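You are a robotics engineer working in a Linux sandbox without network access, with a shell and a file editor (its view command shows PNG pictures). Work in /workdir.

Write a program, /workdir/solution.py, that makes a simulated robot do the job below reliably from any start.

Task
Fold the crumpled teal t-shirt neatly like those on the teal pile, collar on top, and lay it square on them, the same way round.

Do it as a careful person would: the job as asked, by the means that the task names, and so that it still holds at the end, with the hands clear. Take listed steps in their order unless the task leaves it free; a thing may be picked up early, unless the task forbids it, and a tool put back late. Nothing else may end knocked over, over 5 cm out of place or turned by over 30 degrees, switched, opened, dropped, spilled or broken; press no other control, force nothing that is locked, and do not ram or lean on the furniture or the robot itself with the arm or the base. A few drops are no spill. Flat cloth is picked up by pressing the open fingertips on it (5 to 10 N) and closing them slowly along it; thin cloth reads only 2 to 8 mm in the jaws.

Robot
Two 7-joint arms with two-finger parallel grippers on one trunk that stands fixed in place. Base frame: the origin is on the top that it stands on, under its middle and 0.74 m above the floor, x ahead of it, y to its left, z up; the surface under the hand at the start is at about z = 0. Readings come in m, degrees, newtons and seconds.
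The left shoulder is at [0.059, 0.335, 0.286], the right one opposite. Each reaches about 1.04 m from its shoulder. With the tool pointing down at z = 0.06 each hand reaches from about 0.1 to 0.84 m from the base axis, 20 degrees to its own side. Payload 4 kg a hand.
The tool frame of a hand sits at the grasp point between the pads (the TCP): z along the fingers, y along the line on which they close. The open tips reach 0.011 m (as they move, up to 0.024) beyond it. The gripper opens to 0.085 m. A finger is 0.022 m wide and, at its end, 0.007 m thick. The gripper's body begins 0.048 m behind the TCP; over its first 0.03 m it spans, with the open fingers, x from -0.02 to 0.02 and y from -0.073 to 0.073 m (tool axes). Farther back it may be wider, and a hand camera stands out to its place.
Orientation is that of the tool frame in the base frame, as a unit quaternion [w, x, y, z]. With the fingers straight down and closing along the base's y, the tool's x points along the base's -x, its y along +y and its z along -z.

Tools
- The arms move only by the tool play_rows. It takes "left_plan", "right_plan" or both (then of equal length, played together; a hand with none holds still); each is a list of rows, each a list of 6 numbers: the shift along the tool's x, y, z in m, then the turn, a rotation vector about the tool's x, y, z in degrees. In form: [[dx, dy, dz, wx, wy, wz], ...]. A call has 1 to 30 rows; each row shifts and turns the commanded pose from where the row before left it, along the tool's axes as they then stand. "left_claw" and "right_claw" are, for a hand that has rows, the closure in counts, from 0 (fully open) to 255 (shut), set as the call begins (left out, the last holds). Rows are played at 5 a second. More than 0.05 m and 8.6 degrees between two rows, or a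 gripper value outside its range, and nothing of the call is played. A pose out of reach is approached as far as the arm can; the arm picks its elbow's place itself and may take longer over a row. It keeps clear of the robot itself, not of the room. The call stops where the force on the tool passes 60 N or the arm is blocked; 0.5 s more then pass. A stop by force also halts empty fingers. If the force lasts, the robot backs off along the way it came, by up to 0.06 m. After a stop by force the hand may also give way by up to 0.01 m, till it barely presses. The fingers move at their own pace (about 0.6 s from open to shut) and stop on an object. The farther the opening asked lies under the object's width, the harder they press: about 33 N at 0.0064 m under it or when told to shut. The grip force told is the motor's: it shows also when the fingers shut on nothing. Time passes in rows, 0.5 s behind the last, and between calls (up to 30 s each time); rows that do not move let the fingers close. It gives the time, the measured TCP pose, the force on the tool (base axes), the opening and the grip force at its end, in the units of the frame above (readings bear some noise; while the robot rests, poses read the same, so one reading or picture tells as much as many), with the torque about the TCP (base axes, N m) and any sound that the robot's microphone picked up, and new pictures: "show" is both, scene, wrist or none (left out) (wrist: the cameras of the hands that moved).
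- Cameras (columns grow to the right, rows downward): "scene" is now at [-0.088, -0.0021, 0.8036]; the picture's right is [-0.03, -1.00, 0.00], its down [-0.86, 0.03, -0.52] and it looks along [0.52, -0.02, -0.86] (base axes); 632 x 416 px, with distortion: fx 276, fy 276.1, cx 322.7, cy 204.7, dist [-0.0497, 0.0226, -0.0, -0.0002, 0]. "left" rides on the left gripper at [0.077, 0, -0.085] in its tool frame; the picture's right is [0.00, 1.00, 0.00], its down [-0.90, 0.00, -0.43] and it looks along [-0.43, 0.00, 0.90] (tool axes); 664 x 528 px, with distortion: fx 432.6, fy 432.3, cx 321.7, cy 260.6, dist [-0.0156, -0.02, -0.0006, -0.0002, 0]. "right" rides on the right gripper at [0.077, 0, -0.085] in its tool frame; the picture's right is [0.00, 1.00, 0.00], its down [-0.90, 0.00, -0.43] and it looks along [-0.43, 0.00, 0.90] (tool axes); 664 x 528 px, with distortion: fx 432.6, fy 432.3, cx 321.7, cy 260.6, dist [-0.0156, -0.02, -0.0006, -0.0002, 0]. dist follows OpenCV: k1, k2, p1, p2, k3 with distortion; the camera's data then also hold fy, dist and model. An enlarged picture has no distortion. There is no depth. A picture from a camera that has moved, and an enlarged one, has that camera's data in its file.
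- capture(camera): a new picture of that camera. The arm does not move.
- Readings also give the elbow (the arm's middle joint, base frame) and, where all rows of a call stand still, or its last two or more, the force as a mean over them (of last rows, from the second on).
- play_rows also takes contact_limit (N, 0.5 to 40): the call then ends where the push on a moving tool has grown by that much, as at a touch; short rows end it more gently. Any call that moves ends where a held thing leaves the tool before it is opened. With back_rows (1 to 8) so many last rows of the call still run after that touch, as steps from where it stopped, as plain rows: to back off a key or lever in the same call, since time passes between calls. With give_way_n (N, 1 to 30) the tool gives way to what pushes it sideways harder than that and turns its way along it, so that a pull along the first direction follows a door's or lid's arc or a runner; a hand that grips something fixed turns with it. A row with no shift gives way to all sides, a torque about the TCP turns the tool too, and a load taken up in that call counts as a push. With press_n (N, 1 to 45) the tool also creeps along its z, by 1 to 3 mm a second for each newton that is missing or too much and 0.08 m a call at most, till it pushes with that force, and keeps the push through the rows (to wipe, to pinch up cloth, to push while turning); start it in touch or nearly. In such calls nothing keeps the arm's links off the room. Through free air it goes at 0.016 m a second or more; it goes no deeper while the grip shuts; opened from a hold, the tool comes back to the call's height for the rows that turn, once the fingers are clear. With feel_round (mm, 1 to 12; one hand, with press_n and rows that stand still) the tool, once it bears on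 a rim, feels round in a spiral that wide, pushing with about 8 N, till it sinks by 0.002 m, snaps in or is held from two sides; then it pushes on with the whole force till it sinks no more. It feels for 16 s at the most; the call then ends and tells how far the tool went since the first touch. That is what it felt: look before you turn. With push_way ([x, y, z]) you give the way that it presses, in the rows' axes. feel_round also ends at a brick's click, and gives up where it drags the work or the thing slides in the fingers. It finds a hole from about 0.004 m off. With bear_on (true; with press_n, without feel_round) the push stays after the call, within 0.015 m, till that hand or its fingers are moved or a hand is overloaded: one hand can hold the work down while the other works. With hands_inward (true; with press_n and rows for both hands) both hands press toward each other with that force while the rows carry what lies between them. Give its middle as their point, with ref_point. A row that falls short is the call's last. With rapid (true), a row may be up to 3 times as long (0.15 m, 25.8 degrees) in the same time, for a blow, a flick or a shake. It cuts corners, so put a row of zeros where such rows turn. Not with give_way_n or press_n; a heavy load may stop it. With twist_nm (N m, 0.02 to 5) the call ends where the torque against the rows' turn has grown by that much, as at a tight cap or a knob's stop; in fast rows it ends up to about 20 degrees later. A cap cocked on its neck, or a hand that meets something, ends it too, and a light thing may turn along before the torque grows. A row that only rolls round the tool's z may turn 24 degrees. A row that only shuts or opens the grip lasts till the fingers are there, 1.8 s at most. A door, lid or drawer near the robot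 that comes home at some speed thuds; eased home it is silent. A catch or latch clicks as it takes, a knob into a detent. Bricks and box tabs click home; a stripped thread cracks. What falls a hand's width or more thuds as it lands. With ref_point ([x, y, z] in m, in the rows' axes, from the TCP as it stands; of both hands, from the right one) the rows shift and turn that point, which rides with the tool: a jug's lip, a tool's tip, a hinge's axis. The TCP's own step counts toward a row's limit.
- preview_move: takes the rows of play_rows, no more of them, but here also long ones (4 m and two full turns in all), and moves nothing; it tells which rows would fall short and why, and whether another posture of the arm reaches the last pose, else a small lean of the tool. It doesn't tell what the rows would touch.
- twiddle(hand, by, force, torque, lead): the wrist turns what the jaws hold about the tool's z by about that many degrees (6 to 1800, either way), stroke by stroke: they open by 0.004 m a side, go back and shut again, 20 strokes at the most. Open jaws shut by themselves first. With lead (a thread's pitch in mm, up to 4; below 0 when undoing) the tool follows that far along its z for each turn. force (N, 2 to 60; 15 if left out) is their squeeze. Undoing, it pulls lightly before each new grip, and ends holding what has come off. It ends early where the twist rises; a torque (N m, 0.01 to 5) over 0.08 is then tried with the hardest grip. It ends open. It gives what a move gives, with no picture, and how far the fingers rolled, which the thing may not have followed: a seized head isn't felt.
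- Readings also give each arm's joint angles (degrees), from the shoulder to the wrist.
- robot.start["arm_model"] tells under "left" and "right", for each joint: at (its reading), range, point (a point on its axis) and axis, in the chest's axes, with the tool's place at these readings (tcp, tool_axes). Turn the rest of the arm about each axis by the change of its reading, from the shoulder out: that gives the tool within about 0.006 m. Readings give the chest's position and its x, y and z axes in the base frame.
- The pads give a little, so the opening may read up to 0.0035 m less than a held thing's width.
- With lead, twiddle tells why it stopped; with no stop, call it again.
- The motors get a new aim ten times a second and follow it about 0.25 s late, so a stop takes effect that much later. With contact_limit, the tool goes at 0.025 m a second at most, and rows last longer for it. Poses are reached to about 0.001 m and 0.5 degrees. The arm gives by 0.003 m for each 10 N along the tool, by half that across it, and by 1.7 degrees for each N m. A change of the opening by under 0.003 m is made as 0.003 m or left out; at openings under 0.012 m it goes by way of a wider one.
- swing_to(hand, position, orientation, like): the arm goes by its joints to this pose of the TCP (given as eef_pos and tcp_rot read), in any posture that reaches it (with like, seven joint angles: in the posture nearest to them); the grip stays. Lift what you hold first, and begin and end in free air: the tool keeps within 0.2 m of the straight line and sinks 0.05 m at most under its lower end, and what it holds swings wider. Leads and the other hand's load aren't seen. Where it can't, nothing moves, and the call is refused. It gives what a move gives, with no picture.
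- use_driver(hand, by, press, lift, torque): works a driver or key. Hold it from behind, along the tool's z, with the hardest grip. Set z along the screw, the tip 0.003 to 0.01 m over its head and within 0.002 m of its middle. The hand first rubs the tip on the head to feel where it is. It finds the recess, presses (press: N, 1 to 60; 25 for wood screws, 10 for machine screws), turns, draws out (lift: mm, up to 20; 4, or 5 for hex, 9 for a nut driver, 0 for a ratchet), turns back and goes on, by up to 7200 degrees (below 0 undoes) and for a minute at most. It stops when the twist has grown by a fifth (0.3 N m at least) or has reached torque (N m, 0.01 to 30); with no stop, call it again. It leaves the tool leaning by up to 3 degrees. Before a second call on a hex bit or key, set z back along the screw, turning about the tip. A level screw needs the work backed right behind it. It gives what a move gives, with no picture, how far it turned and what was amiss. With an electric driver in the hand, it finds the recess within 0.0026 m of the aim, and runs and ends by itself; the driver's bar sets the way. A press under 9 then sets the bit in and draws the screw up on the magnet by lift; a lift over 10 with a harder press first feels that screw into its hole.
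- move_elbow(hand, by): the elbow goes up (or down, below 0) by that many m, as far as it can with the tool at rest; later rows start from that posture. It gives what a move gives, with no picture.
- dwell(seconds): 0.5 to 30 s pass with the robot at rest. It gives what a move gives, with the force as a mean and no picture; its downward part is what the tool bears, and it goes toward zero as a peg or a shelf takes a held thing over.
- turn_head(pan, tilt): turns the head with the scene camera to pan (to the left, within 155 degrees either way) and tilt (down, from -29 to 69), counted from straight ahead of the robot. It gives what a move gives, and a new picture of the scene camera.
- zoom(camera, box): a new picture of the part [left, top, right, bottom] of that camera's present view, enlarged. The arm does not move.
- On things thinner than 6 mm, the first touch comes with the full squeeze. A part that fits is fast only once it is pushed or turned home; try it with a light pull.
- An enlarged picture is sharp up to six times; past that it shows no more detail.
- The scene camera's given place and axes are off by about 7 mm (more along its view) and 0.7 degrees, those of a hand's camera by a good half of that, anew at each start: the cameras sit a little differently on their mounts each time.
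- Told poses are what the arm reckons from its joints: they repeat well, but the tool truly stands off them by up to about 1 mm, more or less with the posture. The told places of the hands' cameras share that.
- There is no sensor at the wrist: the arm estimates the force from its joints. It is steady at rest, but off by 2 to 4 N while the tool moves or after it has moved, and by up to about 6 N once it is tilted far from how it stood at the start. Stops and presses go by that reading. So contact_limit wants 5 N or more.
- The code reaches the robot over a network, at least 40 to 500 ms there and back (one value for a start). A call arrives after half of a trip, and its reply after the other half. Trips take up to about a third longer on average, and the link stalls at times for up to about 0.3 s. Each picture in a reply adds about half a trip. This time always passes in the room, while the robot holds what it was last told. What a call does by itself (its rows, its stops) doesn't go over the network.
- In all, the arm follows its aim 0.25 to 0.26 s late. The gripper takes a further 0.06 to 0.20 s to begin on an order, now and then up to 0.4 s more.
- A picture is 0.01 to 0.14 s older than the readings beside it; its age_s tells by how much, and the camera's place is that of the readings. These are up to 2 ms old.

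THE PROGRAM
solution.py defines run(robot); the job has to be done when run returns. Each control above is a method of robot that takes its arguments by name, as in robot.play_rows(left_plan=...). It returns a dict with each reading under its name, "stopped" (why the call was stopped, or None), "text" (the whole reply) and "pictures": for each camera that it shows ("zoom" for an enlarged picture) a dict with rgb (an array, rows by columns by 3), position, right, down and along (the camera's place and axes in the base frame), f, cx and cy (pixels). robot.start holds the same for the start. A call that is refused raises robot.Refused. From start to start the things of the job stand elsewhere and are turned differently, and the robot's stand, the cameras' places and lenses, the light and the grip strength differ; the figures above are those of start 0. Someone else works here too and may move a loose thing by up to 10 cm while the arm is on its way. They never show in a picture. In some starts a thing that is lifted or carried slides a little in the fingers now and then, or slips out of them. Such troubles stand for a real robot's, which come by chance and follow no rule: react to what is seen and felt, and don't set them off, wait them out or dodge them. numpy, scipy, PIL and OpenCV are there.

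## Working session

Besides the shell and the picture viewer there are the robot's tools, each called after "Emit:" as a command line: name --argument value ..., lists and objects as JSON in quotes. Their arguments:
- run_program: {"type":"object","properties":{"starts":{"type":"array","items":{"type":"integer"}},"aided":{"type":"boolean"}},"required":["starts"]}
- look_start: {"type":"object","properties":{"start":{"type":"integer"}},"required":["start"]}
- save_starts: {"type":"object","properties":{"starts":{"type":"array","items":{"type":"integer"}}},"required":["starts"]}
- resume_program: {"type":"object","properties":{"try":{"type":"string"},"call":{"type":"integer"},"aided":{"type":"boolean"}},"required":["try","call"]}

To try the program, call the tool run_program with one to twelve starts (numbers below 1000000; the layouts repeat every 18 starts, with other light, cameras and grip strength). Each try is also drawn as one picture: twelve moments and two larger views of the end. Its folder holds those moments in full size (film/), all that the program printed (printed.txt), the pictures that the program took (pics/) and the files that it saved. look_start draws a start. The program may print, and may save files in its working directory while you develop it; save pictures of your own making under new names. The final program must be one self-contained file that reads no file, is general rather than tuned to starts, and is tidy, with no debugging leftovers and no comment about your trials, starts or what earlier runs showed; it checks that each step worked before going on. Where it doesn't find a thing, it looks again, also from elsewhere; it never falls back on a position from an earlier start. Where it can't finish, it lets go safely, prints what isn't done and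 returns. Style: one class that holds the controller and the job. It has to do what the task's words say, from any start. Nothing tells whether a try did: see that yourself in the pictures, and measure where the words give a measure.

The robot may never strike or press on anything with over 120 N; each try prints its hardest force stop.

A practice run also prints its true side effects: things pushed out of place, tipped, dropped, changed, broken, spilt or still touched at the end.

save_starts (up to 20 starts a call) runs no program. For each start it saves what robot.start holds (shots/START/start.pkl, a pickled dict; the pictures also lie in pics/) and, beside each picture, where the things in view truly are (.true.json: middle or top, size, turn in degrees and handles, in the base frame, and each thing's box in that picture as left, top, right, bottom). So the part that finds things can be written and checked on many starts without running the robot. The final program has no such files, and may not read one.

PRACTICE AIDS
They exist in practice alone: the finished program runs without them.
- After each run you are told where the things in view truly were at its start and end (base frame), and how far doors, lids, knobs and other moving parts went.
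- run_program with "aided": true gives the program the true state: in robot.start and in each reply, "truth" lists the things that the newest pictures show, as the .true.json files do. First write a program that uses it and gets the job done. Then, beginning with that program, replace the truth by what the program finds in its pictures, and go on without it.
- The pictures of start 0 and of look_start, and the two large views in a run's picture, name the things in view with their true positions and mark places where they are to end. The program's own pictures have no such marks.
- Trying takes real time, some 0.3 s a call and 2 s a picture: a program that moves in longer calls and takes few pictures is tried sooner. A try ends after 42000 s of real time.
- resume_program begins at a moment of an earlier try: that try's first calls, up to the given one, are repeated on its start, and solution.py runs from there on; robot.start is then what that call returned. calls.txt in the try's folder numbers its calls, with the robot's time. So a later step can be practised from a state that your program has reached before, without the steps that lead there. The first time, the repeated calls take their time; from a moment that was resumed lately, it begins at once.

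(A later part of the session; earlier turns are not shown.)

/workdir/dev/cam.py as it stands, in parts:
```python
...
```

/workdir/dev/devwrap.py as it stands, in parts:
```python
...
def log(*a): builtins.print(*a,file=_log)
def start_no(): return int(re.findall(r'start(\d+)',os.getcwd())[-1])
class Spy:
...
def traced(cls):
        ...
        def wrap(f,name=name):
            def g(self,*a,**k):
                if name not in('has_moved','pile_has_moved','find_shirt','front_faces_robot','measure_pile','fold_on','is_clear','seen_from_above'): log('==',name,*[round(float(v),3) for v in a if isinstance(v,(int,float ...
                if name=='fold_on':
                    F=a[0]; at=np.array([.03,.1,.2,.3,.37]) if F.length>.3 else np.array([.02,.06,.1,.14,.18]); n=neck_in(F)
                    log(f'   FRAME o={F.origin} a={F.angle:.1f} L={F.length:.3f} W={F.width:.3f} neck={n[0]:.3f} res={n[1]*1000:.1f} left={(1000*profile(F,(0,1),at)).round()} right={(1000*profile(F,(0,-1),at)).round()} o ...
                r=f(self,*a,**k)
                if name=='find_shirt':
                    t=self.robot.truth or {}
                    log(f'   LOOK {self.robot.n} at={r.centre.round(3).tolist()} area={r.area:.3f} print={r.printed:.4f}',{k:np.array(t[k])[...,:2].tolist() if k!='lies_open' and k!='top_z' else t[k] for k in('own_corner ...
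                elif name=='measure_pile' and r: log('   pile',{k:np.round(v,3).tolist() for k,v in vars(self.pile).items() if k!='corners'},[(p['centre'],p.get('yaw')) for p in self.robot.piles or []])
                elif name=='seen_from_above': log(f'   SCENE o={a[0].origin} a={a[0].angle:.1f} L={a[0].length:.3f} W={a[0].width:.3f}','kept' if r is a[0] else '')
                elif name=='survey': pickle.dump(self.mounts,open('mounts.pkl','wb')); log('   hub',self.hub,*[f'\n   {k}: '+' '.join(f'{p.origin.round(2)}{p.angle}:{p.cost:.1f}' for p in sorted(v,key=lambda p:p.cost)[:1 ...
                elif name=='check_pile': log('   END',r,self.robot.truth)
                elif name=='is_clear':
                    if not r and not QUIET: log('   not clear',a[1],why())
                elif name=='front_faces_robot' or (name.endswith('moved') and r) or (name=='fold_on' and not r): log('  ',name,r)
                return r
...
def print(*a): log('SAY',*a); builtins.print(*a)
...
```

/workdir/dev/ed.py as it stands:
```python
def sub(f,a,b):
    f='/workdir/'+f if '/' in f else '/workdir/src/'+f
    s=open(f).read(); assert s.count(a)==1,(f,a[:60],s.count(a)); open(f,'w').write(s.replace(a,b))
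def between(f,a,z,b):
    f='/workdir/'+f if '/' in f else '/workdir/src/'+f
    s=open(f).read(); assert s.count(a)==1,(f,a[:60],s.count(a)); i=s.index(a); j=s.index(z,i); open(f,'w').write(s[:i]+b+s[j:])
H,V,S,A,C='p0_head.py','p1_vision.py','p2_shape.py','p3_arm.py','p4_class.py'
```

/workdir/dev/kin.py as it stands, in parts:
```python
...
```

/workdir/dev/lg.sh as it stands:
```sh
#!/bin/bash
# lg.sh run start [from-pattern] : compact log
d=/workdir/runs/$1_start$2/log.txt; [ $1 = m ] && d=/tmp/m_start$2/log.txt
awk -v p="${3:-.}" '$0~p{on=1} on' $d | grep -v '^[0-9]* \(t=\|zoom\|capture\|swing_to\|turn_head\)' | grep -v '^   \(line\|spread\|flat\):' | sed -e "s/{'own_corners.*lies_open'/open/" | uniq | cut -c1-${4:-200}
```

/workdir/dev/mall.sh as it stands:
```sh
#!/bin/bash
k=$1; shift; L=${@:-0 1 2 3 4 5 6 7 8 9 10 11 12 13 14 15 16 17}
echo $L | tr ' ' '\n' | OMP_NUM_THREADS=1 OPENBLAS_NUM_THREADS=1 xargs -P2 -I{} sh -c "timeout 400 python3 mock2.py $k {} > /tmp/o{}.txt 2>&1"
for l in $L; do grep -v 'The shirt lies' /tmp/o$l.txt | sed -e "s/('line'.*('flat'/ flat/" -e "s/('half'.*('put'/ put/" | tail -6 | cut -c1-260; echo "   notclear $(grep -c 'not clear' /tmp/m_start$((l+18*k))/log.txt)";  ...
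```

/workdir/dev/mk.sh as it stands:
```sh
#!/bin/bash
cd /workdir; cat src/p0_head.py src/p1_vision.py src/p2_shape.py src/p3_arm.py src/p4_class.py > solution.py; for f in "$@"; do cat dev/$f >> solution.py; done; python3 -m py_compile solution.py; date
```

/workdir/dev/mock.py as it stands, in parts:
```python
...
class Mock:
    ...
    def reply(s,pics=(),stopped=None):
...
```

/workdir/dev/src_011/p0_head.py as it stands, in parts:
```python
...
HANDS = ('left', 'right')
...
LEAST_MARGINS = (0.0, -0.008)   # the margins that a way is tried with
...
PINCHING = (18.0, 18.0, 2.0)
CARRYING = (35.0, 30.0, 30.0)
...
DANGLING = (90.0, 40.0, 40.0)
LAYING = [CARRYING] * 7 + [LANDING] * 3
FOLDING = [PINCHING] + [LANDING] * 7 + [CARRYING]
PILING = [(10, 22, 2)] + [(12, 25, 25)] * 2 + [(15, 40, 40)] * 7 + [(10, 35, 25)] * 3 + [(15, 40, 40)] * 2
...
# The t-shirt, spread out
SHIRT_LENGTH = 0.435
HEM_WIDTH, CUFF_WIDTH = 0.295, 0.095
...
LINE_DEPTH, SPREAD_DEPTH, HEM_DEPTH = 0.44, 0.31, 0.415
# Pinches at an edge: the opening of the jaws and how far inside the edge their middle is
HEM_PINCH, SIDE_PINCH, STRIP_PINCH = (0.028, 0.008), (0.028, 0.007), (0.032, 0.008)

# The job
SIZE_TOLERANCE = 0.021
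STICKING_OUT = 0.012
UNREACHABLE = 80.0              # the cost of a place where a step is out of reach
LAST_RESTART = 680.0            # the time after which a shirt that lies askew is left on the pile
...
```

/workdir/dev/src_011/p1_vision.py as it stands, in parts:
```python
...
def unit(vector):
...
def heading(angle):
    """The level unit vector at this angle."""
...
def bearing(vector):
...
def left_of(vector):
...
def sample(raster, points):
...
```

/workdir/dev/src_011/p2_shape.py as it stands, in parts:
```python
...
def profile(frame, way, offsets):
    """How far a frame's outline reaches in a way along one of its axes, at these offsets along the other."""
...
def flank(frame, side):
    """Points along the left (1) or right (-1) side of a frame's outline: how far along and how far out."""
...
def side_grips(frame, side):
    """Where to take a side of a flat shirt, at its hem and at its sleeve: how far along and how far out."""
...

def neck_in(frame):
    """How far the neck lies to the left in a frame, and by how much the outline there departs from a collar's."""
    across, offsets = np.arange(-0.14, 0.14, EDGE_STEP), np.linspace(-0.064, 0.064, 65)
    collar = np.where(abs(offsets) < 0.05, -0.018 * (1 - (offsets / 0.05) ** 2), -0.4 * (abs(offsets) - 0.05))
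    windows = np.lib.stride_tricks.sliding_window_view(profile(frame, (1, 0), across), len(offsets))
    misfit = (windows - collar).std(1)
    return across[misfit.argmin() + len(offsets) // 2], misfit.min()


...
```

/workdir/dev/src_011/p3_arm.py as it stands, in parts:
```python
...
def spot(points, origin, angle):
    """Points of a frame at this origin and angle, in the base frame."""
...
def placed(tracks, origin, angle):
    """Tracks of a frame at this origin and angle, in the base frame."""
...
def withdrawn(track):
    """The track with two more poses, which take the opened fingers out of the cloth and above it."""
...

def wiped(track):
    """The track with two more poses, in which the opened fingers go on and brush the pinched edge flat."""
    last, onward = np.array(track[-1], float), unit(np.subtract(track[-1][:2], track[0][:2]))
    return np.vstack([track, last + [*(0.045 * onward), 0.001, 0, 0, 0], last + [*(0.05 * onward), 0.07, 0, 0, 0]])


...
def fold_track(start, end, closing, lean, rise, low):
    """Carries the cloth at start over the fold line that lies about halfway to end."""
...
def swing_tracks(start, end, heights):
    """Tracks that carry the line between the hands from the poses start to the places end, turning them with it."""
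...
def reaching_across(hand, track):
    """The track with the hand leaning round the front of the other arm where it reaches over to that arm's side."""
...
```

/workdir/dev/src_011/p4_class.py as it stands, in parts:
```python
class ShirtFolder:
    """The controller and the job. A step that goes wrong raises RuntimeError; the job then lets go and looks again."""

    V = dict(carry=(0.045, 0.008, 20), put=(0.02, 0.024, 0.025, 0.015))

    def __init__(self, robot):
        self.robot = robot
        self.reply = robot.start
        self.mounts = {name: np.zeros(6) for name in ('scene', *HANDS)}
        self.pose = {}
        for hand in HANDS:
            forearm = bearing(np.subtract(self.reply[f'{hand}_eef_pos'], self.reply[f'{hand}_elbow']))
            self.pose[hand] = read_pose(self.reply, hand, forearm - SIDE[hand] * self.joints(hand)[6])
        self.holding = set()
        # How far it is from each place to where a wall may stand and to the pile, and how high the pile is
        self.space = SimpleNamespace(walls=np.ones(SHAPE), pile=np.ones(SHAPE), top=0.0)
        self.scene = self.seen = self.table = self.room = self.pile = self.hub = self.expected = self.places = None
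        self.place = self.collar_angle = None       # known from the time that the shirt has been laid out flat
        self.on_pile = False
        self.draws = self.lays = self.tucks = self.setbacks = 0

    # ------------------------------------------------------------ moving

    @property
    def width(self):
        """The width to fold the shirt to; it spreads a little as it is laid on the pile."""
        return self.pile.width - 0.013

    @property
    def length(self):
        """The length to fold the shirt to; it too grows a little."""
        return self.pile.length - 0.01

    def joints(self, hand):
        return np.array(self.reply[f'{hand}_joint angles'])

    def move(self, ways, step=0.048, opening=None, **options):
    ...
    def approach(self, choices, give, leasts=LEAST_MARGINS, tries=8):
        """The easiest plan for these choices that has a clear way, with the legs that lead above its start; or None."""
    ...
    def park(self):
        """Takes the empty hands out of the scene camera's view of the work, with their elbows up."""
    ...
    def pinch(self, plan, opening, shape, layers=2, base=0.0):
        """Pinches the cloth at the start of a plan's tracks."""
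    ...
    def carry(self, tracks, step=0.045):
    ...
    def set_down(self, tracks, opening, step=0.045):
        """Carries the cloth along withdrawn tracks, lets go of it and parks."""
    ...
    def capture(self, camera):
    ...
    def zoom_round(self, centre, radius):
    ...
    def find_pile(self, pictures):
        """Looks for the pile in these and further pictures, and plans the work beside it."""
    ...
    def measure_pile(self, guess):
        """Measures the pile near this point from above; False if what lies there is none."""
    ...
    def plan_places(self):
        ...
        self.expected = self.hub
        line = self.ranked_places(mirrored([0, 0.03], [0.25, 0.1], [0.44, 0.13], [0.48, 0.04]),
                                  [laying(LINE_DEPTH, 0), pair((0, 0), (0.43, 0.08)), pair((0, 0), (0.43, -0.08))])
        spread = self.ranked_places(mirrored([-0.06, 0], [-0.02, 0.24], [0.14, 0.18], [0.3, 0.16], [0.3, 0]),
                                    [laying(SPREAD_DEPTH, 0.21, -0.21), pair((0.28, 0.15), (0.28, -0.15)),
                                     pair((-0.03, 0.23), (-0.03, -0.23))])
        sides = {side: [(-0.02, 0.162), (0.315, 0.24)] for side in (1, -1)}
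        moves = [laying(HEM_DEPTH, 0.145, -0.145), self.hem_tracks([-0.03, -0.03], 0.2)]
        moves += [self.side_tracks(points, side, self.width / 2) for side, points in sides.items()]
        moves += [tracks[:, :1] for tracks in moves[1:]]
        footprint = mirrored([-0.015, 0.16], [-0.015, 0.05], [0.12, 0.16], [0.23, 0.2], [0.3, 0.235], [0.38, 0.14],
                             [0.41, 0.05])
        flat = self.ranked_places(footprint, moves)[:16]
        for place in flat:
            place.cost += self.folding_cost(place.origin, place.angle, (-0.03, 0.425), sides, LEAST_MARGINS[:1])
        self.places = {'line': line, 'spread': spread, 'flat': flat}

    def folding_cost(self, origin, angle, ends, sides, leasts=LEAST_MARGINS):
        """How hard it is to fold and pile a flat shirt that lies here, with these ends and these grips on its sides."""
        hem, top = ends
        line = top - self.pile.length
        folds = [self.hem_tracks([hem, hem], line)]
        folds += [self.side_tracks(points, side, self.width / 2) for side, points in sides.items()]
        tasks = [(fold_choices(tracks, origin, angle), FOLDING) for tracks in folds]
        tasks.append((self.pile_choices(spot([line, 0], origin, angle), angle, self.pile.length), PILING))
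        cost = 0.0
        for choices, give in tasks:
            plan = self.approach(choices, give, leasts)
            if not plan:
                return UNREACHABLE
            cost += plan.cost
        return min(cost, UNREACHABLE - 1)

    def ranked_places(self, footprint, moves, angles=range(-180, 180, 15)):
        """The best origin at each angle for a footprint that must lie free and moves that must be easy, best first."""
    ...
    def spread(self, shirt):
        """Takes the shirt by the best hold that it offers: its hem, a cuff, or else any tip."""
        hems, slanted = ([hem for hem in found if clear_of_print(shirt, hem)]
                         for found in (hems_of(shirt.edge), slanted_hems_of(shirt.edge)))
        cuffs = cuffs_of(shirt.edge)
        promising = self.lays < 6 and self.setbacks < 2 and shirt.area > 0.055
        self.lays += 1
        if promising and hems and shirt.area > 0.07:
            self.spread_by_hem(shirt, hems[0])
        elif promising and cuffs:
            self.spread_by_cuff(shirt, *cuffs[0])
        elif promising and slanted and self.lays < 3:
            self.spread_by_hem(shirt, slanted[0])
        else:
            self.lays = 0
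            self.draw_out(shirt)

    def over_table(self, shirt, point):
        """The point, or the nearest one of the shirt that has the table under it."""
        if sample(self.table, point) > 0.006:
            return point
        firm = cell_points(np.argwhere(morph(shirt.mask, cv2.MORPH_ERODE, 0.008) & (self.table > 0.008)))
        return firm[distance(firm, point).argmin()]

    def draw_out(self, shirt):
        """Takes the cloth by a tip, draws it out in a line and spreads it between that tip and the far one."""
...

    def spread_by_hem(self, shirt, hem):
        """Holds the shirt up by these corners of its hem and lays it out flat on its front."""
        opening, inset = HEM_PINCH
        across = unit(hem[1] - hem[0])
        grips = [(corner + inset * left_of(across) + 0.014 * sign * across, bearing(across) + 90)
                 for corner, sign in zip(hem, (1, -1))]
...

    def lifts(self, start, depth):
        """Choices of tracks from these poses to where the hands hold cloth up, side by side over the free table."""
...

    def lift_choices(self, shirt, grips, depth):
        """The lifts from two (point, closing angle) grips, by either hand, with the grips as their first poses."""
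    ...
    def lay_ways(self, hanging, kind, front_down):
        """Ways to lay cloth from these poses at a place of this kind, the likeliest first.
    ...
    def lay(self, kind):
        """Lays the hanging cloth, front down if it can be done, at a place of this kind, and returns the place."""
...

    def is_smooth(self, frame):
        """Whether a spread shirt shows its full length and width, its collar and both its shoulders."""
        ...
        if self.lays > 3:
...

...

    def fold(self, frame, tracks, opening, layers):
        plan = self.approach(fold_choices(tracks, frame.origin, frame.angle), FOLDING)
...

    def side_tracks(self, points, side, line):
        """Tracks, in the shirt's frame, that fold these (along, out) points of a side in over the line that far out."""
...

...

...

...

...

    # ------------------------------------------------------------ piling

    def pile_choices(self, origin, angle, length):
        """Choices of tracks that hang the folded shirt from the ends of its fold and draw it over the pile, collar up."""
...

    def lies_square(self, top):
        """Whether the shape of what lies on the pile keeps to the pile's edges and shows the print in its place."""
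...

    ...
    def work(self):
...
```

```bash
cd /workdir/dev; grep -E '^   (hub|line|spread|flat)' ../runs/011_start537/log.txt | cut -c1-700; ./lg.sh 011 537 draw_out 230 | awk '/not clear/{n++; if(n%8!=1) next} {print}' | head -70; cat mock2.py
```

```text
   hub [ 0.338 -0.21 ] 
   line: [0.51 0.1 ]-135:0.1 [0.1  0.16]-60:0.2 [0.51 0.13]-120:0.2 [0.14 0.1 ]-45:0.2 [0.51 0.15]-105:0.3 
   spread: [ 0.21 -0.32]15:1.1 [ 0.22 -0.34]30:1.4 [ 0.24 -0.31]45:2.2 [ 0.49 -0.27]-165:2.3 [ 0.25 -0.3 ]0:2.4 
   flat: [ 0.15 -0.09]-15:27.3 [ 0.3  -0.06]-75:31.8 [ 0.4  -0.39]105:90.5 [ 0.35 -0.4 ]90:92.9 [ 0.52 -0.1 ]-165:94.4 [ 0.45 -0.36]120:97.5 [ 0.19 -0.15]0:98.1 [ 0.31 -0.4 ]75:98.4 [ 0.54 -0.24]-180:98.6 [ 0.12 -0.07]-30:100.9 [ 0.19 -0.11]-45:102.3 [ 0.46 -0.09]-120:102.3 [ 0.38 -0.04]-90:102.8 [ 0.55 -0.05]-150:103.2 [ 0.5  -0.12]-135:103.9 [ 0.44 -0.06]-105:104.8
== draw_out
== take_far_tip
   LOOK 30 at=[0.453, -0.071] area=0.043 print=0.0000 open: 0.3, 'top_z': 0.065}
   front_faces_robot False
   LOOK 44 at=[0.395, -0.267] area=0.099 print=0.0000 open: 0.65, 'top_z': 0.036}
== spread_by_hem
   not clear 0.0 r.joint=-0.001@72/77[  0.11  -0.21   0.04  90.    24.51 -19.87]
   front_faces_robot False
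   LOOK 59 at=[0.351, -0.214] area=0.123 print=0.0000 open: 0.8, 'top_z': 0.032}
   FRAME o=[ 0.402 -0.403] a=103.9 L=0.422 W=0.308 neck=0.016 res=11.2 left=[149. 155. 154. 176. 135.] right=[168. 155. 154. 151.  93.] out=[26, 32] drop=[28. 33.]
   fold_on False
== spread_by_hem
   no plan [-0.02  -0.015  0.026  0.029  0.026  0.008  0.012 -0.002  0.     0.025  0.028  0.024  0.024  0.027  0.028  0.027  0.025] l[   0.55   -0.34    0.07 -176.2    24.34   -4.4 ] far=-0.020 r[ 0.28 -0.43  0.07 14.8   0.    0. 
   no plan [-0.003 -0.007  0.047  0.044  0.027  0.011  0.017 -0.003 -0.002  0.029  0.03   0.032  0.047  0.047  0.035  0.028  0.04 ] l[   0.55   -0.34    0.   -192.2    25.41   -5.49] far=-0.007 r[ 0.28 -0.43  0.   10.8  -8.84 -1.6
   no plan [-0.02  -0.015  0.026  0.029  0.026  0.008  0.012] l[   0.55   -0.34    0.07 -176.2    24.34   -4.4 ] far=-0.020 r[ 0.28 -0.43  0.07 14.8   0.    0.  ] near=0.022
   no plan [-0.003 -0.007  0.047  0.044  0.027  0.011  0.017] l[   0.55   -0.34    0.   -192.2    25.41   -5.49] far=-0.007 r[ 0.28 -0.43  0.   10.8  -8.84 -1.69] near=0.042
SAY Starting this step again: the hands cannot reach the cloth there
== let_go
   LOOK 63 at=[0.351, -0.214] area=0.123 print=0.0000 open: 0.8, 'top_z': 0.032}
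== spread_by_hem
   no plan [-0.02  -0.015  0.026  0.029  0.026  0.008  0.012 -0.002  0.     0.025  0.028  0.024  0.024  0.027  0.028  0.027  0.025] l[   0.55   -0.34    0.07 -176.13   24.35   -4.37] far=-0.020 r[ 0.28 -0.43  0.07 14.87  0.    0. 
   no plan [-0.002 -0.007  0.042  0.044  0.027  0.011  0.017 -0.003 -0.002  0.029  0.03   0.031  0.047  0.047  0.035  0.028  0.04 ] l[   0.55   -0.34    0.   -192.13   25.42   -5.46] far=-0.007 r[ 0.28 -0.43  0.   10.87 -8.84 -1.7
   no plan [-0.02  -0.015  0.026  0.029  0.026  0.008  0.012] l[   0.55   -0.34    0.07 -176.13   24.35   -4.37] far=-0.020 r[ 0.28 -0.43  0.07 14.87  0.    0.  ] near=0.022
   no plan [-0.002 -0.007  0.042  0.044  0.027  0.011  0.017] l[   0.55   -0.34    0.   -192.13   25.42   -5.46] far=-0.007 r[ 0.28 -0.43  0.   10.87 -8.84 -1.7 ] near=0.042
SAY Starting this step again: the hands cannot reach the cloth there
== let_go
   LOOK 67 at=[0.351, -0.214] area=0.123 print=0.0000 open: 0.8, 'top_z': 0.032}
== draw_out
== take_far_tip
   LOOK 74 at=[0.321, -0.224] area=0.066 print=0.0000 open: 0.44, 'top_z': 0.052}
   LOOK 84 at=[0.32, -0.223] area=0.067 print=0.0000 open: 0.44, 'top_z': 0.051}
   front_faces_robot False
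   LOOK 98 at=[0.397, -0.305] area=0.097 print=0.0000 open: 0.65, 'top_z': 0.029}
== spread_by_hem
   no plan [-0.018 -0.011  0.011  0.024  0.028  0.024  0.013  0.025  0.024  0.023  0.028  0.03   0.027  0.022  0.008  0.004  0.019] l[  0.28  -0.45   0.07 -14.88   8.32 -11.52] far=-0.018 r[  0.54  -0.49   0.07 156.12  21.03  -9.3
   no plan [-0.016 -0.026  0.011  0.044  0.048  0.031  0.009  0.034  0.035  0.037  0.046  0.049  0.051  0.039  0.003 -0.     0.004] l[   0.28   -0.45    0.   -211.88    8.61   -8.88] far=-0.026 r[ 0.54 -0.49  0.    0.12 17.    0.0
   no plan [-0.018 -0.011  0.011  0.024  0.028  0.024  0.013] l[  0.28  -0.45   0.07 -14.88   8.32 -11.52] far=-0.018 r[  0.54  -0.49   0.07 156.12  21.03  -9.31] twist=0.053
   no plan [-0.016 -0.026  0.011  0.044  0.048  0.031  0.009] l[   0.28   -0.45    0.   -211.88    8.61   -8.88] far=-0.026 r[ 0.54 -0.49  0.    0.12 17.    0.04] table=0.066
SAY Starting this step again: the hands cannot reach the cloth there
== let_go
   LOOK 101 at=[0.397, -0.306] area=0.097 print=0.0000 open: 0.65, 'top_z': 0.029}
== spread_by_hem
   no plan [-0.018 -0.011  0.012  0.023  0.027  0.024  0.013  0.025  0.024  0.023  0.028  0.029  0.027  0.025  0.007  0.004  0.024] l[  0.28  -0.45   0.07 -15.19   8.26 -11.57] far=-0.018 r[  0.54  -0.49   0.07 155.81  20.98  -9.4
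   no plan [-0.013 -0.002  0.012  0.047  0.048  0.026  0.009  0.035  0.035  0.037  0.046  0.049  0.049  0.039 -0.001 -0.     0.005] l[   0.28   -0.45    0.07 -222.19   12.8   -15.65] far=0.011 r[  0.54  -0.49   0.07 161.81  22.8  
   no plan [-0.018 -0.011  0.012  0.023  0.027  0.024  0.013] l[  0.28  -0.45   0.07 -15.19   8.26 -11.57] far=-0.018 r[  0.54  -0.49   0.07 155.81  20.98  -9.42] twist=0.053
   no plan [-0.013 -0.002  0.012  0.047  0.048  0.026  0.009] l[   0.28   -0.45    0.07 -222.19   12.8   -15.65] far=0.011 r[  0.54  -0.49   0.07 161.81  22.8   -7.49] twist=0.042
SAY Starting this step again: the hands cannot reach the cloth there
== let_go
   LOOK 104 at=[0.397, -0.306] area=0.097 print=0.0000 open: 0.65, 'top_z': 0.029}
== draw_out
== take_far_tip
   LOOK 111 at=[0.334, -0.291] area=0.047 print=0.0000 open: 0.31, 'top_z': 0.052}
   front_faces_robot True
   LOOK 126 at=[0.285, -0.306] area=0.067 print=0.0000 open: 0.45, 'top_z': 0.054}
== spread_by_hem
   front_faces_robot True
   LOOK 140 at=[0.322, -0.131] area=0.116 print=0.0000 open: 0.75, 'top_z': 0.034}
   FRAME o=[ 0.131 -0.08 ] a=-17.4 L=0.425 W=0.299 neck=0.024 res=11.2 left=[146. 150. 153. 173. 125.] right=[146. 150. 132. 126. 130.] out=[21, 13] drop=[32. 33.]
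   fold_on False
== spread_by_hem
   front_faces_robot True
   LOOK 154 at=[0.325, -0.117] area=0.117 print=0.0000 open: 0.77, 'top_z': 0.033}
   FRAME o=[ 0.125 -0.09 ] a=-7.9 L=0.435 W=0.291 neck=0.010 res=12.3 left=[154. 141. 149. 148. 121.] right=[146. 146. 136. 146. 131.] out=[12, 19] drop=[29. 38.]
   fold_on False
== spread_by_hem
   front_faces_robot True
   LOOK 168 at=[0.324, -0.117] area=0.117 print=0.0000 open: 0.77, 'top_z': 0.032}
   FRAME o=[ 0.123 -0.089] a=-8.0 L=0.438 W=0.291 neck=0.008 res=13.4 left=[157. 140. 149. 145. 121.] right=[145. 146. 135. 150. 134.] out=[14, 24] drop=[33. 40.]
   fold_on False
== spread_by_hem
import numpy as np, pickle, cv2, sys, os, time
from scipy.spatial.transform import Rotation as Rot
from mock import Mock
PILES={0:(.332,.443,91),1:(.332,.343,91),2:(.232,.543,91),3:(.282,.293,91),4:(.168,-.643,-89),5:(.332,.243,91),6:(.282,.543,91),7:(.282,.393,91),8:(.282,.393,91),9:(.332,.343,91),10:(.282,.393,91),11:(.332,.443,91),12:(.282,.443,91),13:(.548,.361,46),14:(.282,.393,91),15:(.332,.143,91),16:(.282,.393,91),17:(.168,-.543,-89)}
HEAPS=[(.361,.02),(.345,-.022),(.241,.077),(.266,-.137),(.225,-.24),(.341,-.166),(.295,.105),(.246,.003),(.29,-.053),(.305,-.02),(.236,.018),(.383,.029),(.22,.022),(.182,.077),(.296,-.034),(.306,-.278),(.305,-.042),(.154,-.154)]
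def hd(a): return np.array([np.cos(np.radians(a)),np.sin(np.radians(a))])
def fr(P,o,a): P=np.array(P,float); return o+P[...,:1]*hd(a)+P[...,1:]*hd(a+90)
def mir(P): return np.vstack([P,(np.array(P)*[1,-1])[::-1]])
SH=dict(heap=[(-.085,.105),(-.09,-.03),(-.03,-.085),(0,-.125),(.05,-.085),(.105,-.05),(.09,.02),(.07,.08),(-.02,.09)],
 line=[(-.01,.02),(.40,.13),(.47,.07),(.42,-.01),(.46,-.06),(.42,-.11),(-.01,-.02)],
 diag=[(-.03,.24),(.115,.06),(.145,.095),(.24,.06),(.215,-.04),(.16,-.145),(.01,-.22),(-.06,-.21)],
 sleeves=mir([(-.05,.0),(0,.24),(.04,.155),(.28,.155)]),
 flat=mir([(-.014,0.),(-.014,.155),(.236,.155),(.225,.19),(.30,.2),(.345,.19),(.375,.137),(.414,.052),(.399,.025),(.394,0)]),
 shrugged=mir([(-.014,0.),(-.014,.155),(.236,.155),(.235,.175),(.325,.175),(.385,.098),(.414,.052),(.399,.025),(.394,0)]),
 out=mir([(-.014,0.),(-.014,.155),(.236,.155),(.22,.19),(.30,.238),(.375,.137),(.414,.052),(.399,.025),(.394,0)]))
PK=mir([(0,0),(0,.094),(.205,.094),(.228,.052),(.213,.025),(.21,0)])
class World(Mock):
    def __init__(s,ns,start,seed=0):
        Mock.__init__(s,ns,start,None); s.script=s; s.rng=np.random.default_rng(seed*100+start)
        px,py,yaw=PILES[start]; s.ta=yaw-91; s.tc=fr([-.135,-.29],np.array([px,py]),s.ta)
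        s.walls=[(fr([-.375,0],s.tc,s.ta),hd(s.ta)),(fr([0,-.92],s.tc,s.ta),hd(s.ta+90))]; s.down=True
        s.pa=yaw+90; s.po=np.array([px,py])-.114*hd(s.pa)
        s.state='heap'; s.polys=[fr(SH['heap'],np.array(HEAPS[start]),s.rng.uniform(-60,60))]; s.marks=[]
        n=cv2.GaussianBlur(s.rng.normal(size=(1000,1000)).astype(np.float32),(0,0),2); s.tex=1+0.06*n/n.std()
        s.err={c:np.r_[s.rng.normal(size=3)*.004,s.rng.normal(size=3)*.006] for c in('scene','left','right')}
        s.pan=0; s.held={}; s.trace=[]; s.face=None; s.events=[]; s.onpile=None
    def cam(s,c):
        if c=='scene':
            d=dict(s.start['pictures']['scene']); Rz=Rot.from_euler('z',s.pan,degrees=True).as_matrix()
            d.update(position=np.array([-.0916,0,.8]),right=Rz@[0,-1,0],down=Rz@[-.882,0,-.4713],along=Rz@[.4713,0,-.882]); shp=(416,632)
        else:
            d=dict(s.start['pictures'][c]); p,R=s.P[c]
            d.update(position=p+R@[.077,0,-.085],right=R@[0,1,0],down=R@[-.9022,0,-.4314],along=R@[-.4314,0,.9022]); shp=(528,664)
        d['dist']=np.zeros(5); d['fy']=d['f']; return d,shp
    def picture(s,m,c):
        name='scene' if c=='zoom' else c; d,shp=s.cam(name)
        if c=='zoom':
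            l,t,r,b=s.box; assert r>l and b>t; k=min(632/(r-l),415/(b-t)); d.update(f=d['f']*k,fy=d['f']*k,cx=316-((l+r)/2-d['cx'])*k,cy=207-((t+b)/2-d['cy'])*k)
        T=s.ns['remounted'](d,s.err[name]); v,u=np.mgrid[:shp[0],:shp[1]]
        ray=((u-d['cx'])/d['f'])[...,None]*T['right']+((v-d['cy'])/d['f'])[...,None]*T['down']+T['along']
        P=(T['position']-ray*T['position'][2]/np.minimum(ray[...,2:],-1e-3))[...,:2]-s.tc
        a,b=P@hd(s.ta),P@hd(s.ta+90); on=(abs(a)<.375)&(abs(b)<.75)
        t=cv2.remap(s.tex,(500+a/.0016).astype(np.float32),(500+b/.0016).astype(np.float32),cv2.INTER_LINEAR)
        im=np.where(on[...,None],t[...,None]*[200,168,118],[140,85,62]).clip(1,255).astype(np.uint8)
        F=(T['position']-ray*(T['position'][2]+.74)/np.minimum(ray[...,2:],-1e-3))[...,:2]
        for o,n_ in s.walls: im[~on&((F-o)@n_<0)]=(125,135,95)
        def poly(P,z,col):
            P=np.asarray(P); q=s.ns['project'](T,P if P.shape[1]==3 else np.c_[P,np.full(len(P),z)])
            if q.min()>-5000: cv2.fillPoly(im,[np.rint(q*8).astype(np.int32)],col,cv2.LINE_AA,3)
        ring=0.015*np.array([hd(a) for a in range(0,360,30)])
        def cherries(o,a,z):
            for b in(.017,-.017): poly(fr([.06,b],o,a)+ring,z,(215,75,65))
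        poly(fr(PK,s.po,s.pa),.01,(50,110,110)); poly(fr(PK,s.po,s.pa),.034,(60,125,125)); cherries(s.po,s.pa,.042)
        for P in s.polys: poly(P,{'packet':.015,'strip':.008}.get(s.state,.004),(60,125,125))
        if s.onpile: poly(fr(PK,*s.onpile),.055,(60,125,125)); cherries(*s.onpile,.065)
        if s.state=='hang' and s.face:
            Q=s.poses(); m=(Q['left'][:3]+Q['right'][:3])/2
            poly(m+[[0,.1,-.02],[0,-.1,-.02],[0,-.1,-.3],[0,.1,-.3]],0,(60,125,125)); poly(m+[0,0,-.2]+np.c_[0*ring[:,0],ring*[2,1]],0,(215,75,65))
        if s.state=='flat' and not s.down: cherries(s.polys[0].mean(0),0,.004)
        poly([(-.1,.03),(.06,.03),(.06,-.03),(-.1,-.03)],.115,(30,30,32))
        d['rgb']=im; return d
    def zoom(s,camera,box): s.box=box; return s.reply(['zoom'])
    def turn_head(s,pan,tilt): s.pan=pan; return Mock.turn_head(s,pan,tilt)
    def poses(s):
        Q=Mock.poses(s)
        if getattr(s,'held',None): s.trace.append(Q)
        return Q
    def play_rows(s,**k):
        Q=s.poses(); gone=[]
        for h in('left','right'):
            c=k.get(h+'_claw')
            if c==255 and h not in s.held:
                s.held[h]=Q[h].copy()
                d=max(cv2.pointPolygonTest((P*1000).astype(np.float32),tuple(Q[h][:2]*1000),True) for P in s.polys) if s.polys else 0
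                if d<3 or d>30: print('   pinch depth',h,round(d),s.state)
            elif c is not None and c<255 and h in s.held: gone.append(h)
        if gone: s.release(gone,Q)
        r=Mock.play_rows(s,**k); Q=s.poses()
        if s.held and min(Q[h][2] for h in s.held)>.3 and s.state not in('hang','packet'):
            s.before=s.state; s.face=s.rng.random()<.5
            if len(s.held)==2 and s.state in('sleeves','flat','out') and s.rng.random()<.8:
                a,b=s.held['left'][:2],s.held['right'][:2]; s.face=(((a+b)/2-s.polys[0].mean(0))@s.ns['left_of'](a-b)>0)==s.down
            s.state='hang'; s.polys=[]
        if len(s.held)==1 and not gone and s.state!='line' and s.state!='packet':
            h,=s.held
            if Q[h][2]<.04 and max(q[h][2] for q in s.trace)>.35:
                s.state='line'; s.polys=[fr(SH['line'],Q[h][:2],s.drag([h])+s.rng.normal()*4)]; s.events.append(('line',h,Q[h].round(2).tolist(),round(s.drag([h]))))
        return r
    def drag(s,hs):
        M=np.array([np.mean([q[h][:3] for h in hs],0) for q in s.trace]); k=np.flatnonzero(M[:,2]>.2)[-1]; v=M[k]-M[-1]
        return np.degrees(np.arctan2(v[1],v[0]))
    def release(s,hs,Q):
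        was=dict(s.held)
        for h in hs: del s.held[h]
        if s.state=='hang':
            o=np.mean([Q[h][:2] for h in hs],0); a=s.drag(hs)
            s.state={'line':'diag','diag':'sleeves'}.get(s.before,'flat' if max(q['left'][2] for q in s.trace)>.44 else 'sleeves'); P=np.array(SH[s.state])*[1,s.rng.choice([1,-1])]
            s.at=(o+s.rng.normal(size=2)*.006,a+s.rng.normal()*2.5); s.polys=[fr(P,*s.at)]; s.events.append((s.state,o.round(2).tolist(),round(a)))
            s.down=((Q['left'][:2]-Q['right'][:2])@hd(a+90)>0)==s.face
            if not s.down: s.events.append('UP')
        elif s.state=='packet':
            br=lambda W:s.ns['bearing'](W['left'][:2]-W['right'][:2]); s.polys=[]; a=s.fa+180+br(Q)-br(was); s.onpile=((Q['left'][:2]+Q['right'][:2])/2-.023*hd(a),a); s.state='done'
            M=np.array([np.linspace(q['left'][:3],q['right'][:3],5)*1.0 for q in s.trace]); M=M[M[:,0,2]>.2]; M=M[:,2:3]+(M-M[:,2:3])*1.33; B=s.ns['TRUNK_BALLS']; B=B[B[:,2]<.33]
            cl=(np.linalg.norm(M[...,None,:2]-B[:,:2],axis=-1)-B[:,3]).min()
            s.events.append(('put',(s.onpile[0]-s.po).round(3).tolist(),round((a-s.pa+180)%360-180),'cloth',round(float(cl),3),*[(was[h][3:].round().astype(int).tolist(),Q[h][3:].round().astype(int).tolist()) for h in hs]))
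        elif s.state in('flat','shrugged') and min((was[h][:2]-s.at[0])@hd(s.at[1]) for h in hs)>.2:
            s.state={'flat':'shrugged','shrugged':'out'}[s.state]; s.polys=[fr(SH[s.state],*s.at)]; s.events.append(s.state)
        elif s.state in('flat','out','half','strip'):
            A=np.mean([was[h][:2] for h in hs],0); B=np.mean([Q[h][:2] for h in hs],0); m=(A+B)/2; n=(A-B)/np.linalg.norm(A-B); m=m-0.0135*n; out=[]
            for P in s.polys:
                for sg in(-1,1):
                    d=sg*(P-m)@n; R=[]
                    for i in range(len(P)):
                        j=(i+1)%len(P)
                        if d[i]>=0: R.append(P[i])
                        if d[i]*d[j]<0: R.append(P[i]+(P[j]-P[i])*d[i]/(d[i]-d[j]))
                    if len(R)>2: R=np.array(R); out.append(R if sg<0 else R-2*((R-m)@n)[:,None]*n)
            s.polys=out; s.state={'flat':'half','out':'half','half':'strip','strip':'packet'}[s.state]; s.fa=np.degrees(np.arctan2(-n[1],-n[0]))
            s.events.append((s.state,*[(h[0],was[h][3:].round().tolist(),Q[h][3:].round().tolist()) for h in hs]))
        if not s.held: s.trace=[]
if __name__=='__main__':
    for st in map(int,sys.argv[2:]):
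        d=f'/tmp/m_start{st+18*int(sys.argv[1])}'; os.makedirs(d,exist_ok=True); os.chdir(d); open('log.txt','w')
        ns={}; exec(compile(open('/workdir/solution.py').read(),'/workdir/solution.py','exec'),ns); m=World(ns,st,int(sys.argv[1])); t=time.time(); print('== layout',st)
        ns['run'](m); print('  end',m.state,f't={m.t:.0f} calls={m.calls} cpu={time.time()-t:.0f} wall={m.minwall:.3f} gap={m.mingap:.3f} swings={m.swings}',*m.events,sep=' ')
```

```bash
cd /workdir/dev; cat > e.py <<'E'
from ed import *
sub(H,'''HEM_PINCH, SIDE_PINCH, STRIP_PINCH = (0.028, 0.008), (0.028, 0.007), (0.032, 0.008)
''','''HEM_PINCH, SIDE_PINCH, STRIP_PINCH, PACKET_PINCH = (0.028, 0.008), (0.028, 0.007), (0.034, 0.01), (0.044, 0.013)
TAPER = 0.007                   # how much farther in a side is folded at the shoulder, where the fold opens a little
''')
sub(H,'STICKING_OUT = 0.012\n','STICKING_OUT = 0.014\nMOST_LAYS = 6                   # lays in a row, after which the shirt is drawn out anew\n')
sub(A,'''def wiped(track):
    """The track with two more poses, in which the opened fingers go on and brush the pinched edge flat."""
    last, onward = np.array(track[-1], float), unit(np.subtract(track[-1][:2], track[0][:2]))
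    return np.vstack([track, last + [*(0.045 * onward), 0.001, 0, 0, 0], last + [*(0.05 * onward), 0.07, 0, 0, 0]])''',
'''def wiped(track, rise):
    """The track with two more poses, in which the opened fingers go on and brush the pinched edge flat."""
    last, onward = np.array(track[-1], float), unit(np.subtract(track[-1][:2], track[0][:2]))
    return np.vstack([track, last + [*(0.045 * onward), rise, 0, 0, 0], last + [*(0.05 * onward), 0.07, 0, 0, 0]])''')
sub(S,'''def neck_in(frame):''','''def near_end(frame, offsets):
    """How far along a frame its near end lies at these offsets to the left."""
    return -np.median(profile(frame, (-1, 0), np.add.outer(offsets, [-0.006, 0, 0.006])), -1)


def neck_in(frame):''')
sub(C,'''    V = dict(carry=(0.045, 0.008, 20), put=(0.02, 0.024, 0.025, 0.015))

''','''    V = dict(swing=0.03, low=0.016)

''')
sub(C,'''        self.on_pile = False
        self.draws = self.lays = self.tucks = self.setbacks = 0
''','''        self.folding = self.on_pile = False
        self.roughness = np.inf                     # that of the last flat lay since the shirt was drawn out
        self.draws = self.lays = self.flat_lays = self.setbacks = 0
''')
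sub(C,'''    def joints(self, hand):''','''    @property
    def grips(self):
        """How far left of its middle the hands take an end of the shirt once its sides are folded."""
        return np.array([1, -1]) * (self.width / 2 - 0.02)

    def joints(self, hand):''')
sub(C,'''        flat = self.ranked_places(footprint, moves)[:16]
        for place in flat:
            place.cost += self.folding_cost(place.origin, place.angle, (-0.03, 0.425), sides, LEAST_MARGINS[:1])
        self.places = {'line': line, 'spread': spread, 'flat': flat}
''','''        flat = self.ranked_places(footprint, moves)[:16]
        for place in flat:
            folding = self.folding_cost(place.origin, place.angle, (-0.03, 0.425), sides, LEAST_MARGINS[:1])
            hem = spot([[-0.02, 0.16], [-0.02, -0.16]], place.origin, place.angle)
            stranded = folding == UNREACHABLE and not self.approach(self.hem_lifts(None, hem), LIFTING, LEAST_MARGINS[:1])
            place.cost += folding + 2 * UNREACHABLE * stranded
        for place in spread:
            place.cost *= 3
        self.places = {'line': line, 'spread': spread, 'flat': flat}
''')
sub(H,'LAYING = [CARRYING]','LIFTING = [PINCHING] + [CARRYING] * 5\nLAYING = [CARRYING]')
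sub(C,'''self.side_tracks(points, side, self.width / 2) for side, points in sides.items()]
        moves +=''','''self.side_tracks(points, side, [self.width / 2] * 2) for side, points in sides.items()]
        moves +=''')
sub(C,'''self.side_tracks(points, side, self.width / 2) for side, points in sides.items()]
        tasks =''','''self.side_tracks(points, side, [self.width / 2] * 2) for side, points in sides.items()]
        tasks =''')
sub(C,"self.pile_choices(spot([line, 0], origin, angle), angle, self.pile.length)","self.pile_choices(spot([line, 0], origin, angle), angle, self.pile.length, [0, 0])")
sub(C,'promising = self.lays < 6 and','promising = self.lays < MOST_LAYS and')
sub(C,'''            self.lays = 0
            self.draw_out(shirt)''','''            self.lays, self.roughness = 0, np.inf
            self.draw_out(shirt)''')
sub(C,'''        if sample(self.table, point) > 0.006:''','''        if shirt is None or sample(self.table, point) > 0.006:''')
between(C,'''    def spread_by_hem(self, shirt, hem):''','''    def lifts(self''','''    def hem_lifts(self, shirt, hem):
        """Choices of tracks that take these corners of the hem and hold the shirt up by them."""
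        across = unit(hem[1] - hem[0])
        grips = [(corner + HEM_PINCH[1] * left_of(across) + 0.014 * sign * across, bearing(across) + 90)
                 for corner, sign in zip(hem, (1, -1))]
        return self.lift_choices(shirt, grips, HEM_DEPTH)

    def spread_by_hem(self, shirt, hem):
        """Holds the shirt up by these corners of its hem and lays it out flat on its front."""
        lifts, whole = self.hem_lifts(shirt, hem), []
        for lift, cost in lifts[:2]:
            side = np.sign((lift['right'][0, :2] - lift['left'][0, :2]) @ (hem[1] - hem[0]))
            hanging = {hand: track[-1] for hand, track in lift.items()}
            for way in self.lay_ways(hanging, 'flat', -side if shirt.printed > 0.0002 else side)[:10]:
                whole.append(({hand: np.vstack([lift[hand], way.tracks[hand]]) for hand in HANDS}, cost + way.cost))
        plan = self.approach(whole, LIFTING + LAYING, tries=24) or self.approach(lifts, LIFTING, tries=12)
        self.pinch(plan, HEM_PINCH[0], shirt)
        self.carry({hand: track[1:len(LIFTING)] for hand, track in plan.tracks.items()})
        self.place = self.lay('flat')
        self.collar_angle, self.folding = self.place.angle, False
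        self.flat_lays += 1

''')
between(C,'''    def is_smooth(self, frame):''','''    def fold(self, frame''','''    def roughness_of(self, frame):
        """Below 1 where a spread shirt shows its full length and width, its collar and both its shoulders."""
        neck, misfit = neck_in(frame)
        drop = frame.length - profile(frame, (1, 0), neck + np.array([-1, 1]) * self.width / 2).min()
        return max((SHIRT_LENGTH - frame.length) / 0.022, (SHIRT_WIDTH - frame.width) / 0.013,
                   misfit / 0.0055, drop / 0.04, abs(neck) / 0.015)

    def fold_on(self, frame):
        """Takes the next step in folding the shirt; False if it lies as no step of the folding should leave it."""
        long, flanks = frame.length > 0.375, [flank(frame, side)[1] for side in (1, -1)]
        if frame.shape.printed > 0.0002:
            return False
        if not self.folding or (long and frame.width > 0.28):
            return self.begin_folding(frame)
        if long and frame.width > self.pile.width + 0.035:
            along, out = flank(frame, 1)
            folded = np.array([np.median(out[abs(along - at) < 0.05]) for at in (0.09, 0.32)])
            self.fold_side(frame, -1, self.width - [0, 2 * TAPER] - folded)
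            return True
        if max(out.max() - np.median(out) for out in flanks) > STICKING_OUT:
            return False
        if abs(sum(np.median(out) for out in flanks) - self.width) > SIZE_TOLERANCE:
            return False
        if long:
            self.fold_hem(frame)
        elif abs(frame.length - self.length) < SIZE_TOLERANCE:
            self.put_on_pile(frame)
        else:
            return False
        return True

    def begin_folding(self, frame):
        """Folds the first side of a flat shirt; False if it has to be laid anew."""
        before, self.roughness = self.roughness, self.roughness_of(frame)
        if self.roughness > min(1 + 0.06 * self.flat_lays, 1.6):
            if self.roughness > np.clip(0.9 * before, 1.7, 3.2):
                self.lays = MOST_LAYS
            return False
        sides = {side: side_grips(frame, side) for side in (1, -1)}
        if self.folding_cost(frame.origin, frame.angle, (0, frame.length), sides) == UNREACHABLE:
            self.place.cost += 20
            return False
        self.folding = True
        self.fold_side(frame, 1, neck_in(frame)[0] + self.width / 2 - [0, TAPER])
        return True

''')
sub(H,'SHIRT_LENGTH = 0.435','SHIRT_LENGTH, SHIRT_WIDTH = 0.432, 0.316')
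between(C,'''    def side_tracks(self''','''    # ------------------------------------------------------------ piling''','''    def side_tracks(self, points, side, lines):
        """Tracks, in the shirt's frame, that fold a side's (along, out) points at the hem and the sleeve in.

        lines tells how far out the fold is to run at each.
        """
        def track(point, line, inset, lean):
            along, out = point
            end = 2 * line - out + inset + 0.85 * SIDE_PINCH[0] - 0.003
            return fold_track((along, side * (out - inset)), (along, side * end), 90, lean, 0.7, 0.009)

        hem, sleeve = track(points[0], lines[0], SIDE_PINCH[1], 0), track(points[1], lines[1], 0.013, 30)
        return np.array([wiped(hem, 0.006), withdrawn(sleeve)])

    def fold_side(self, frame, side, lines):
        """Folds a side in by its hem and its sleeve."""
        self.fold(frame, self.side_tracks(side_grips(frame, side), side, lines), SIDE_PINCH[0], 2)

    def hem_tracks(self, ends, line):
        """Tracks, in the shirt's frame, that fold the hem, which ends here on the left and right, up over a line."""
        opening, inset = STRIP_PINCH
        tracks = [fold_track((end + inset, across), (2 * line - end - inset - 0.85 * opening + 0.006, across),
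                             0, 0, 0.75, 0.018) for end, across in zip(ends, self.grips)]
        return np.array([wiped(track, 0.002) for track in tracks])

    def fold_hem(self, frame):
        """Folds the hem up to the shoulders."""
        tracks = self.hem_tracks(near_end(frame, self.grips), frame.length - self.length - 0.01)
        self.fold(frame, tracks, STRIP_PINCH[0], 4)

''')
between(C,'''    def pile_choices(self''','''    def lies_square''','''    def pile_choices(self, origin, angle, length, ends):
        """Choices of tracks that hang the folded shirt from its fold and draw it over the pile, collar up.

        ends tells how far along its frame the fold lies at the left and the right grip.
        """
        pile, inset, low = self.pile, PACKET_PINCH[1], self.V['low']
        depth = length - inset - 0.015
        high, end = depth + pile.top + 0.06, (pile.length + length) / 2 - depth - 0.004
        choices = []
        for side, bulge, beyond in itertools.product((1, -1), (0, 0.12), (0.035, 0.012)):
            if side * heading(pile.angle)[0] > 0.5:
                continue
            start = end + depth + beyond
            down = [(start, high, 0), (start, depth + pile.top, 4), (start - 0.06, depth + pile.top - 0.025, 6),
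                    (end + depth / 2 - 0.02, depth / 2 + pile.top + 0.015, 14), (end + 0.02, pile.top + 0.045, 20),
                    (end, pile.top + low, 20), (end - 0.04, pile.top + low, 20), (end - 0.045, pile.top + 0.11, 8)]
            lift, put = {}, {}
            for hand, out, fold in zip(HANDS[::side], self.grips, ends):
                track = [[along, -out, z, 0, lean, 0] for along, z, lean in down]
                put[hand] = reaching_across(hand, placed(track, pile.origin, pile.angle))
                inward = np.clip(0.5 * put[hand][-3, 4:] @ left_of(heading(pile.angle)), -20, 20)
                up = [(fold + inset, 0), (0.045, 0.06), (0.12, 0.16), (0.16, high)]
                lift[hand] = placed([[along, out, z, 90, 0, -inward] for along, z in up], origin, angle)
            poses = [{hand: part[hand][k] for hand in HANDS} for part, k in ((lift, -1), (put, 0))]
            tracks = swing_tracks(*poses, [high] * 5)
            for hand, swing in tracks.items():
                swing[:, 0] += bulge * np.array([0, 0.7, 1, 0.9, 0])
                put[hand][:, 3] = swing[-1, 3]
                tracks[hand] = np.vstack([lift[hand], reaching_across(hand, swing[1:-1]), put[hand]])
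            choices.append((tracks, 5 * bulge + 150 * (0.035 - beyond)))
        return choices

    def put_on_pile(self, packet):
        if not self.measure_pile(self.pile.centre):
            self.park()
            self.find_pile([self.capture('scene')])
        self.park()
        ends = near_end(packet, self.grips) + 0.004 * self.setbacks
        plan = self.approach(self.pile_choices(packet.origin, packet.angle, packet.length, ends), PILING)
        self.pinch(plan, PACKET_PINCH[0], packet.shape, 8)
        if self.setbacks < 2 and min(self.reply[f'{hand}_opening'] for hand in HANDS) < 0.005:
            raise RuntimeError('a hand holds only the outer layers')
        self.collar_angle, self.on_pile = None, True
        self.carry({hand: track[1:4] for hand, track in plan.tracks.items()}, 0.035)
        self.carry({hand: track[4:8] for hand, track in plan.tracks.items()}, self.V['swing'])
        self.set_down({hand: track[8:] for hand, track in plan.tracks.items()}, 0.022, 0.025)

''')
sub('dev/devwrap.py',' tuck_in','')
sub('dev/devwrap.py',"*[round(float(v),3) for v in a if isinstance(v,(int,float))])","*[round(float(v),3) for v in a if isinstance(v,(int,float))],*(np.round(a[2],3) if name=='fold_side' else []))")
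sub('dev/devwrap.py',"log(f'   FRAME o=","log(f'   rough {self.roughness_of(F):.2f} lays {self.lays} {self.flat_lays}\\n   FRAME o=")
E
python3 e.py; cat > e12.py <<'E'
def run(robot):
    R=Spy(robot); R.max_t=470; R.max_wall=8400; s=ShirtFolder(R); k=start_no()//18
    s.V=dict(swing=(0.03,0.045)[k%2],low=0.016)
    square=s.lies_square
    def sq(top): r=square(top); log('   SQUARE',r,R.truth); s.story.append('OK' if r else 'REJECT'); s.zoom_round(s.pile.centre,0.2); return True
    s.lies_square=sq
    log(s.V)
    try: s.work()
    finally: builtins.print(' '.join(getattr(s,'story',[])),R.t)
E
./mk.sh devwrap.py e12.py; ./mall.sh 0 4 15 13 17 2 5
```

```text
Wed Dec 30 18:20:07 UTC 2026
   pinch depth left -51 diag
   pinch depth left -86 sleeves
   pinch depth left -77 diag
   pinch depth left -51 diag
GUARD 266 471.3
survey out tip cuff hem side side hem pile go out tip cuff out tip cuff cuff out tip cuff out tip cuff 471.3
   notclear 19
   pinch depth right -132 line
   pinch depth left -125 diag
Starting this step again: the hands cannot reach the cloth there
Starting this step again: the hands cannot reach the cloth there
GUARD 266 471.7
survey out tip cuff hem side side hem pile go go out tip cuff hem hem hem hem go hem go out tip cuff hem hem 471.7
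   notclear 60
Starting this step again: a hand holds only the outer layers
   pinch depth right 0 done
   pinch depth left -82 diag
   pinch depth right -5 sleeves
GUARD 254 473.2
survey out tip cuff hem side side hem pile go out tip cuff hem hem hem hem hem out tip cuff 473.2
   notclear 24
   WARN call 100 {'right lim': (-0.001, [0.5, -0.15, 0.46, -146.0, 12.58, -22.42], [0.24, -0.26, 0.46, 17.0, -14.05, 16.84]), 'right ik': (-0.013, [0.52, -0.19, 0.46, -154.0, 15.85, -25.65], [0.23, -0.27, 0.46, 9.0, -16.08, 24.79])}
   pinch depth left -4 sleeves
   pinch depth left -129 diag
   pinch depth right -3 sleeves
GUARD 263 472.3
survey out tip cuff hem side side hem pile go out go out tip hem hem hem hem cuff out tip cuff hem 472.3
   notclear 17
   far swing left [0.406 0.377 0.143]
   far swing right [0.019 0.153 0.143]
   pinch depth right -11 sleeves
   pinch depth left -50 diag
GUARD 263 475.4
survey out tip cuff hem side side hem pile go out tip cuff cuff hem hem hem cuff out tip hem hem 475.4
   notclear 49
   pinch depth left -175 sleeves
   pinch depth right -11 line
   pinch depth left -221 diag
   pinch depth left -50 sleeves
GUARD 273 471.0
survey out tip cuff hem side side hem pile go out tip cuff cuff out tip cuff hem go out tip cuff cuff out tip 471.0
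   notclear 5
```

```bash
cd /workdir/dev; grep -n "opening\|s\.o\b\|s\.o\[" mock.py | cut -c1-260
```

```text
37:            if c is not None: assert h in pl and 0<=c<=255 and isinstance(c,int); s.st[h+'_opening']=max(0.0036,0.0855*(1-c/255))
```

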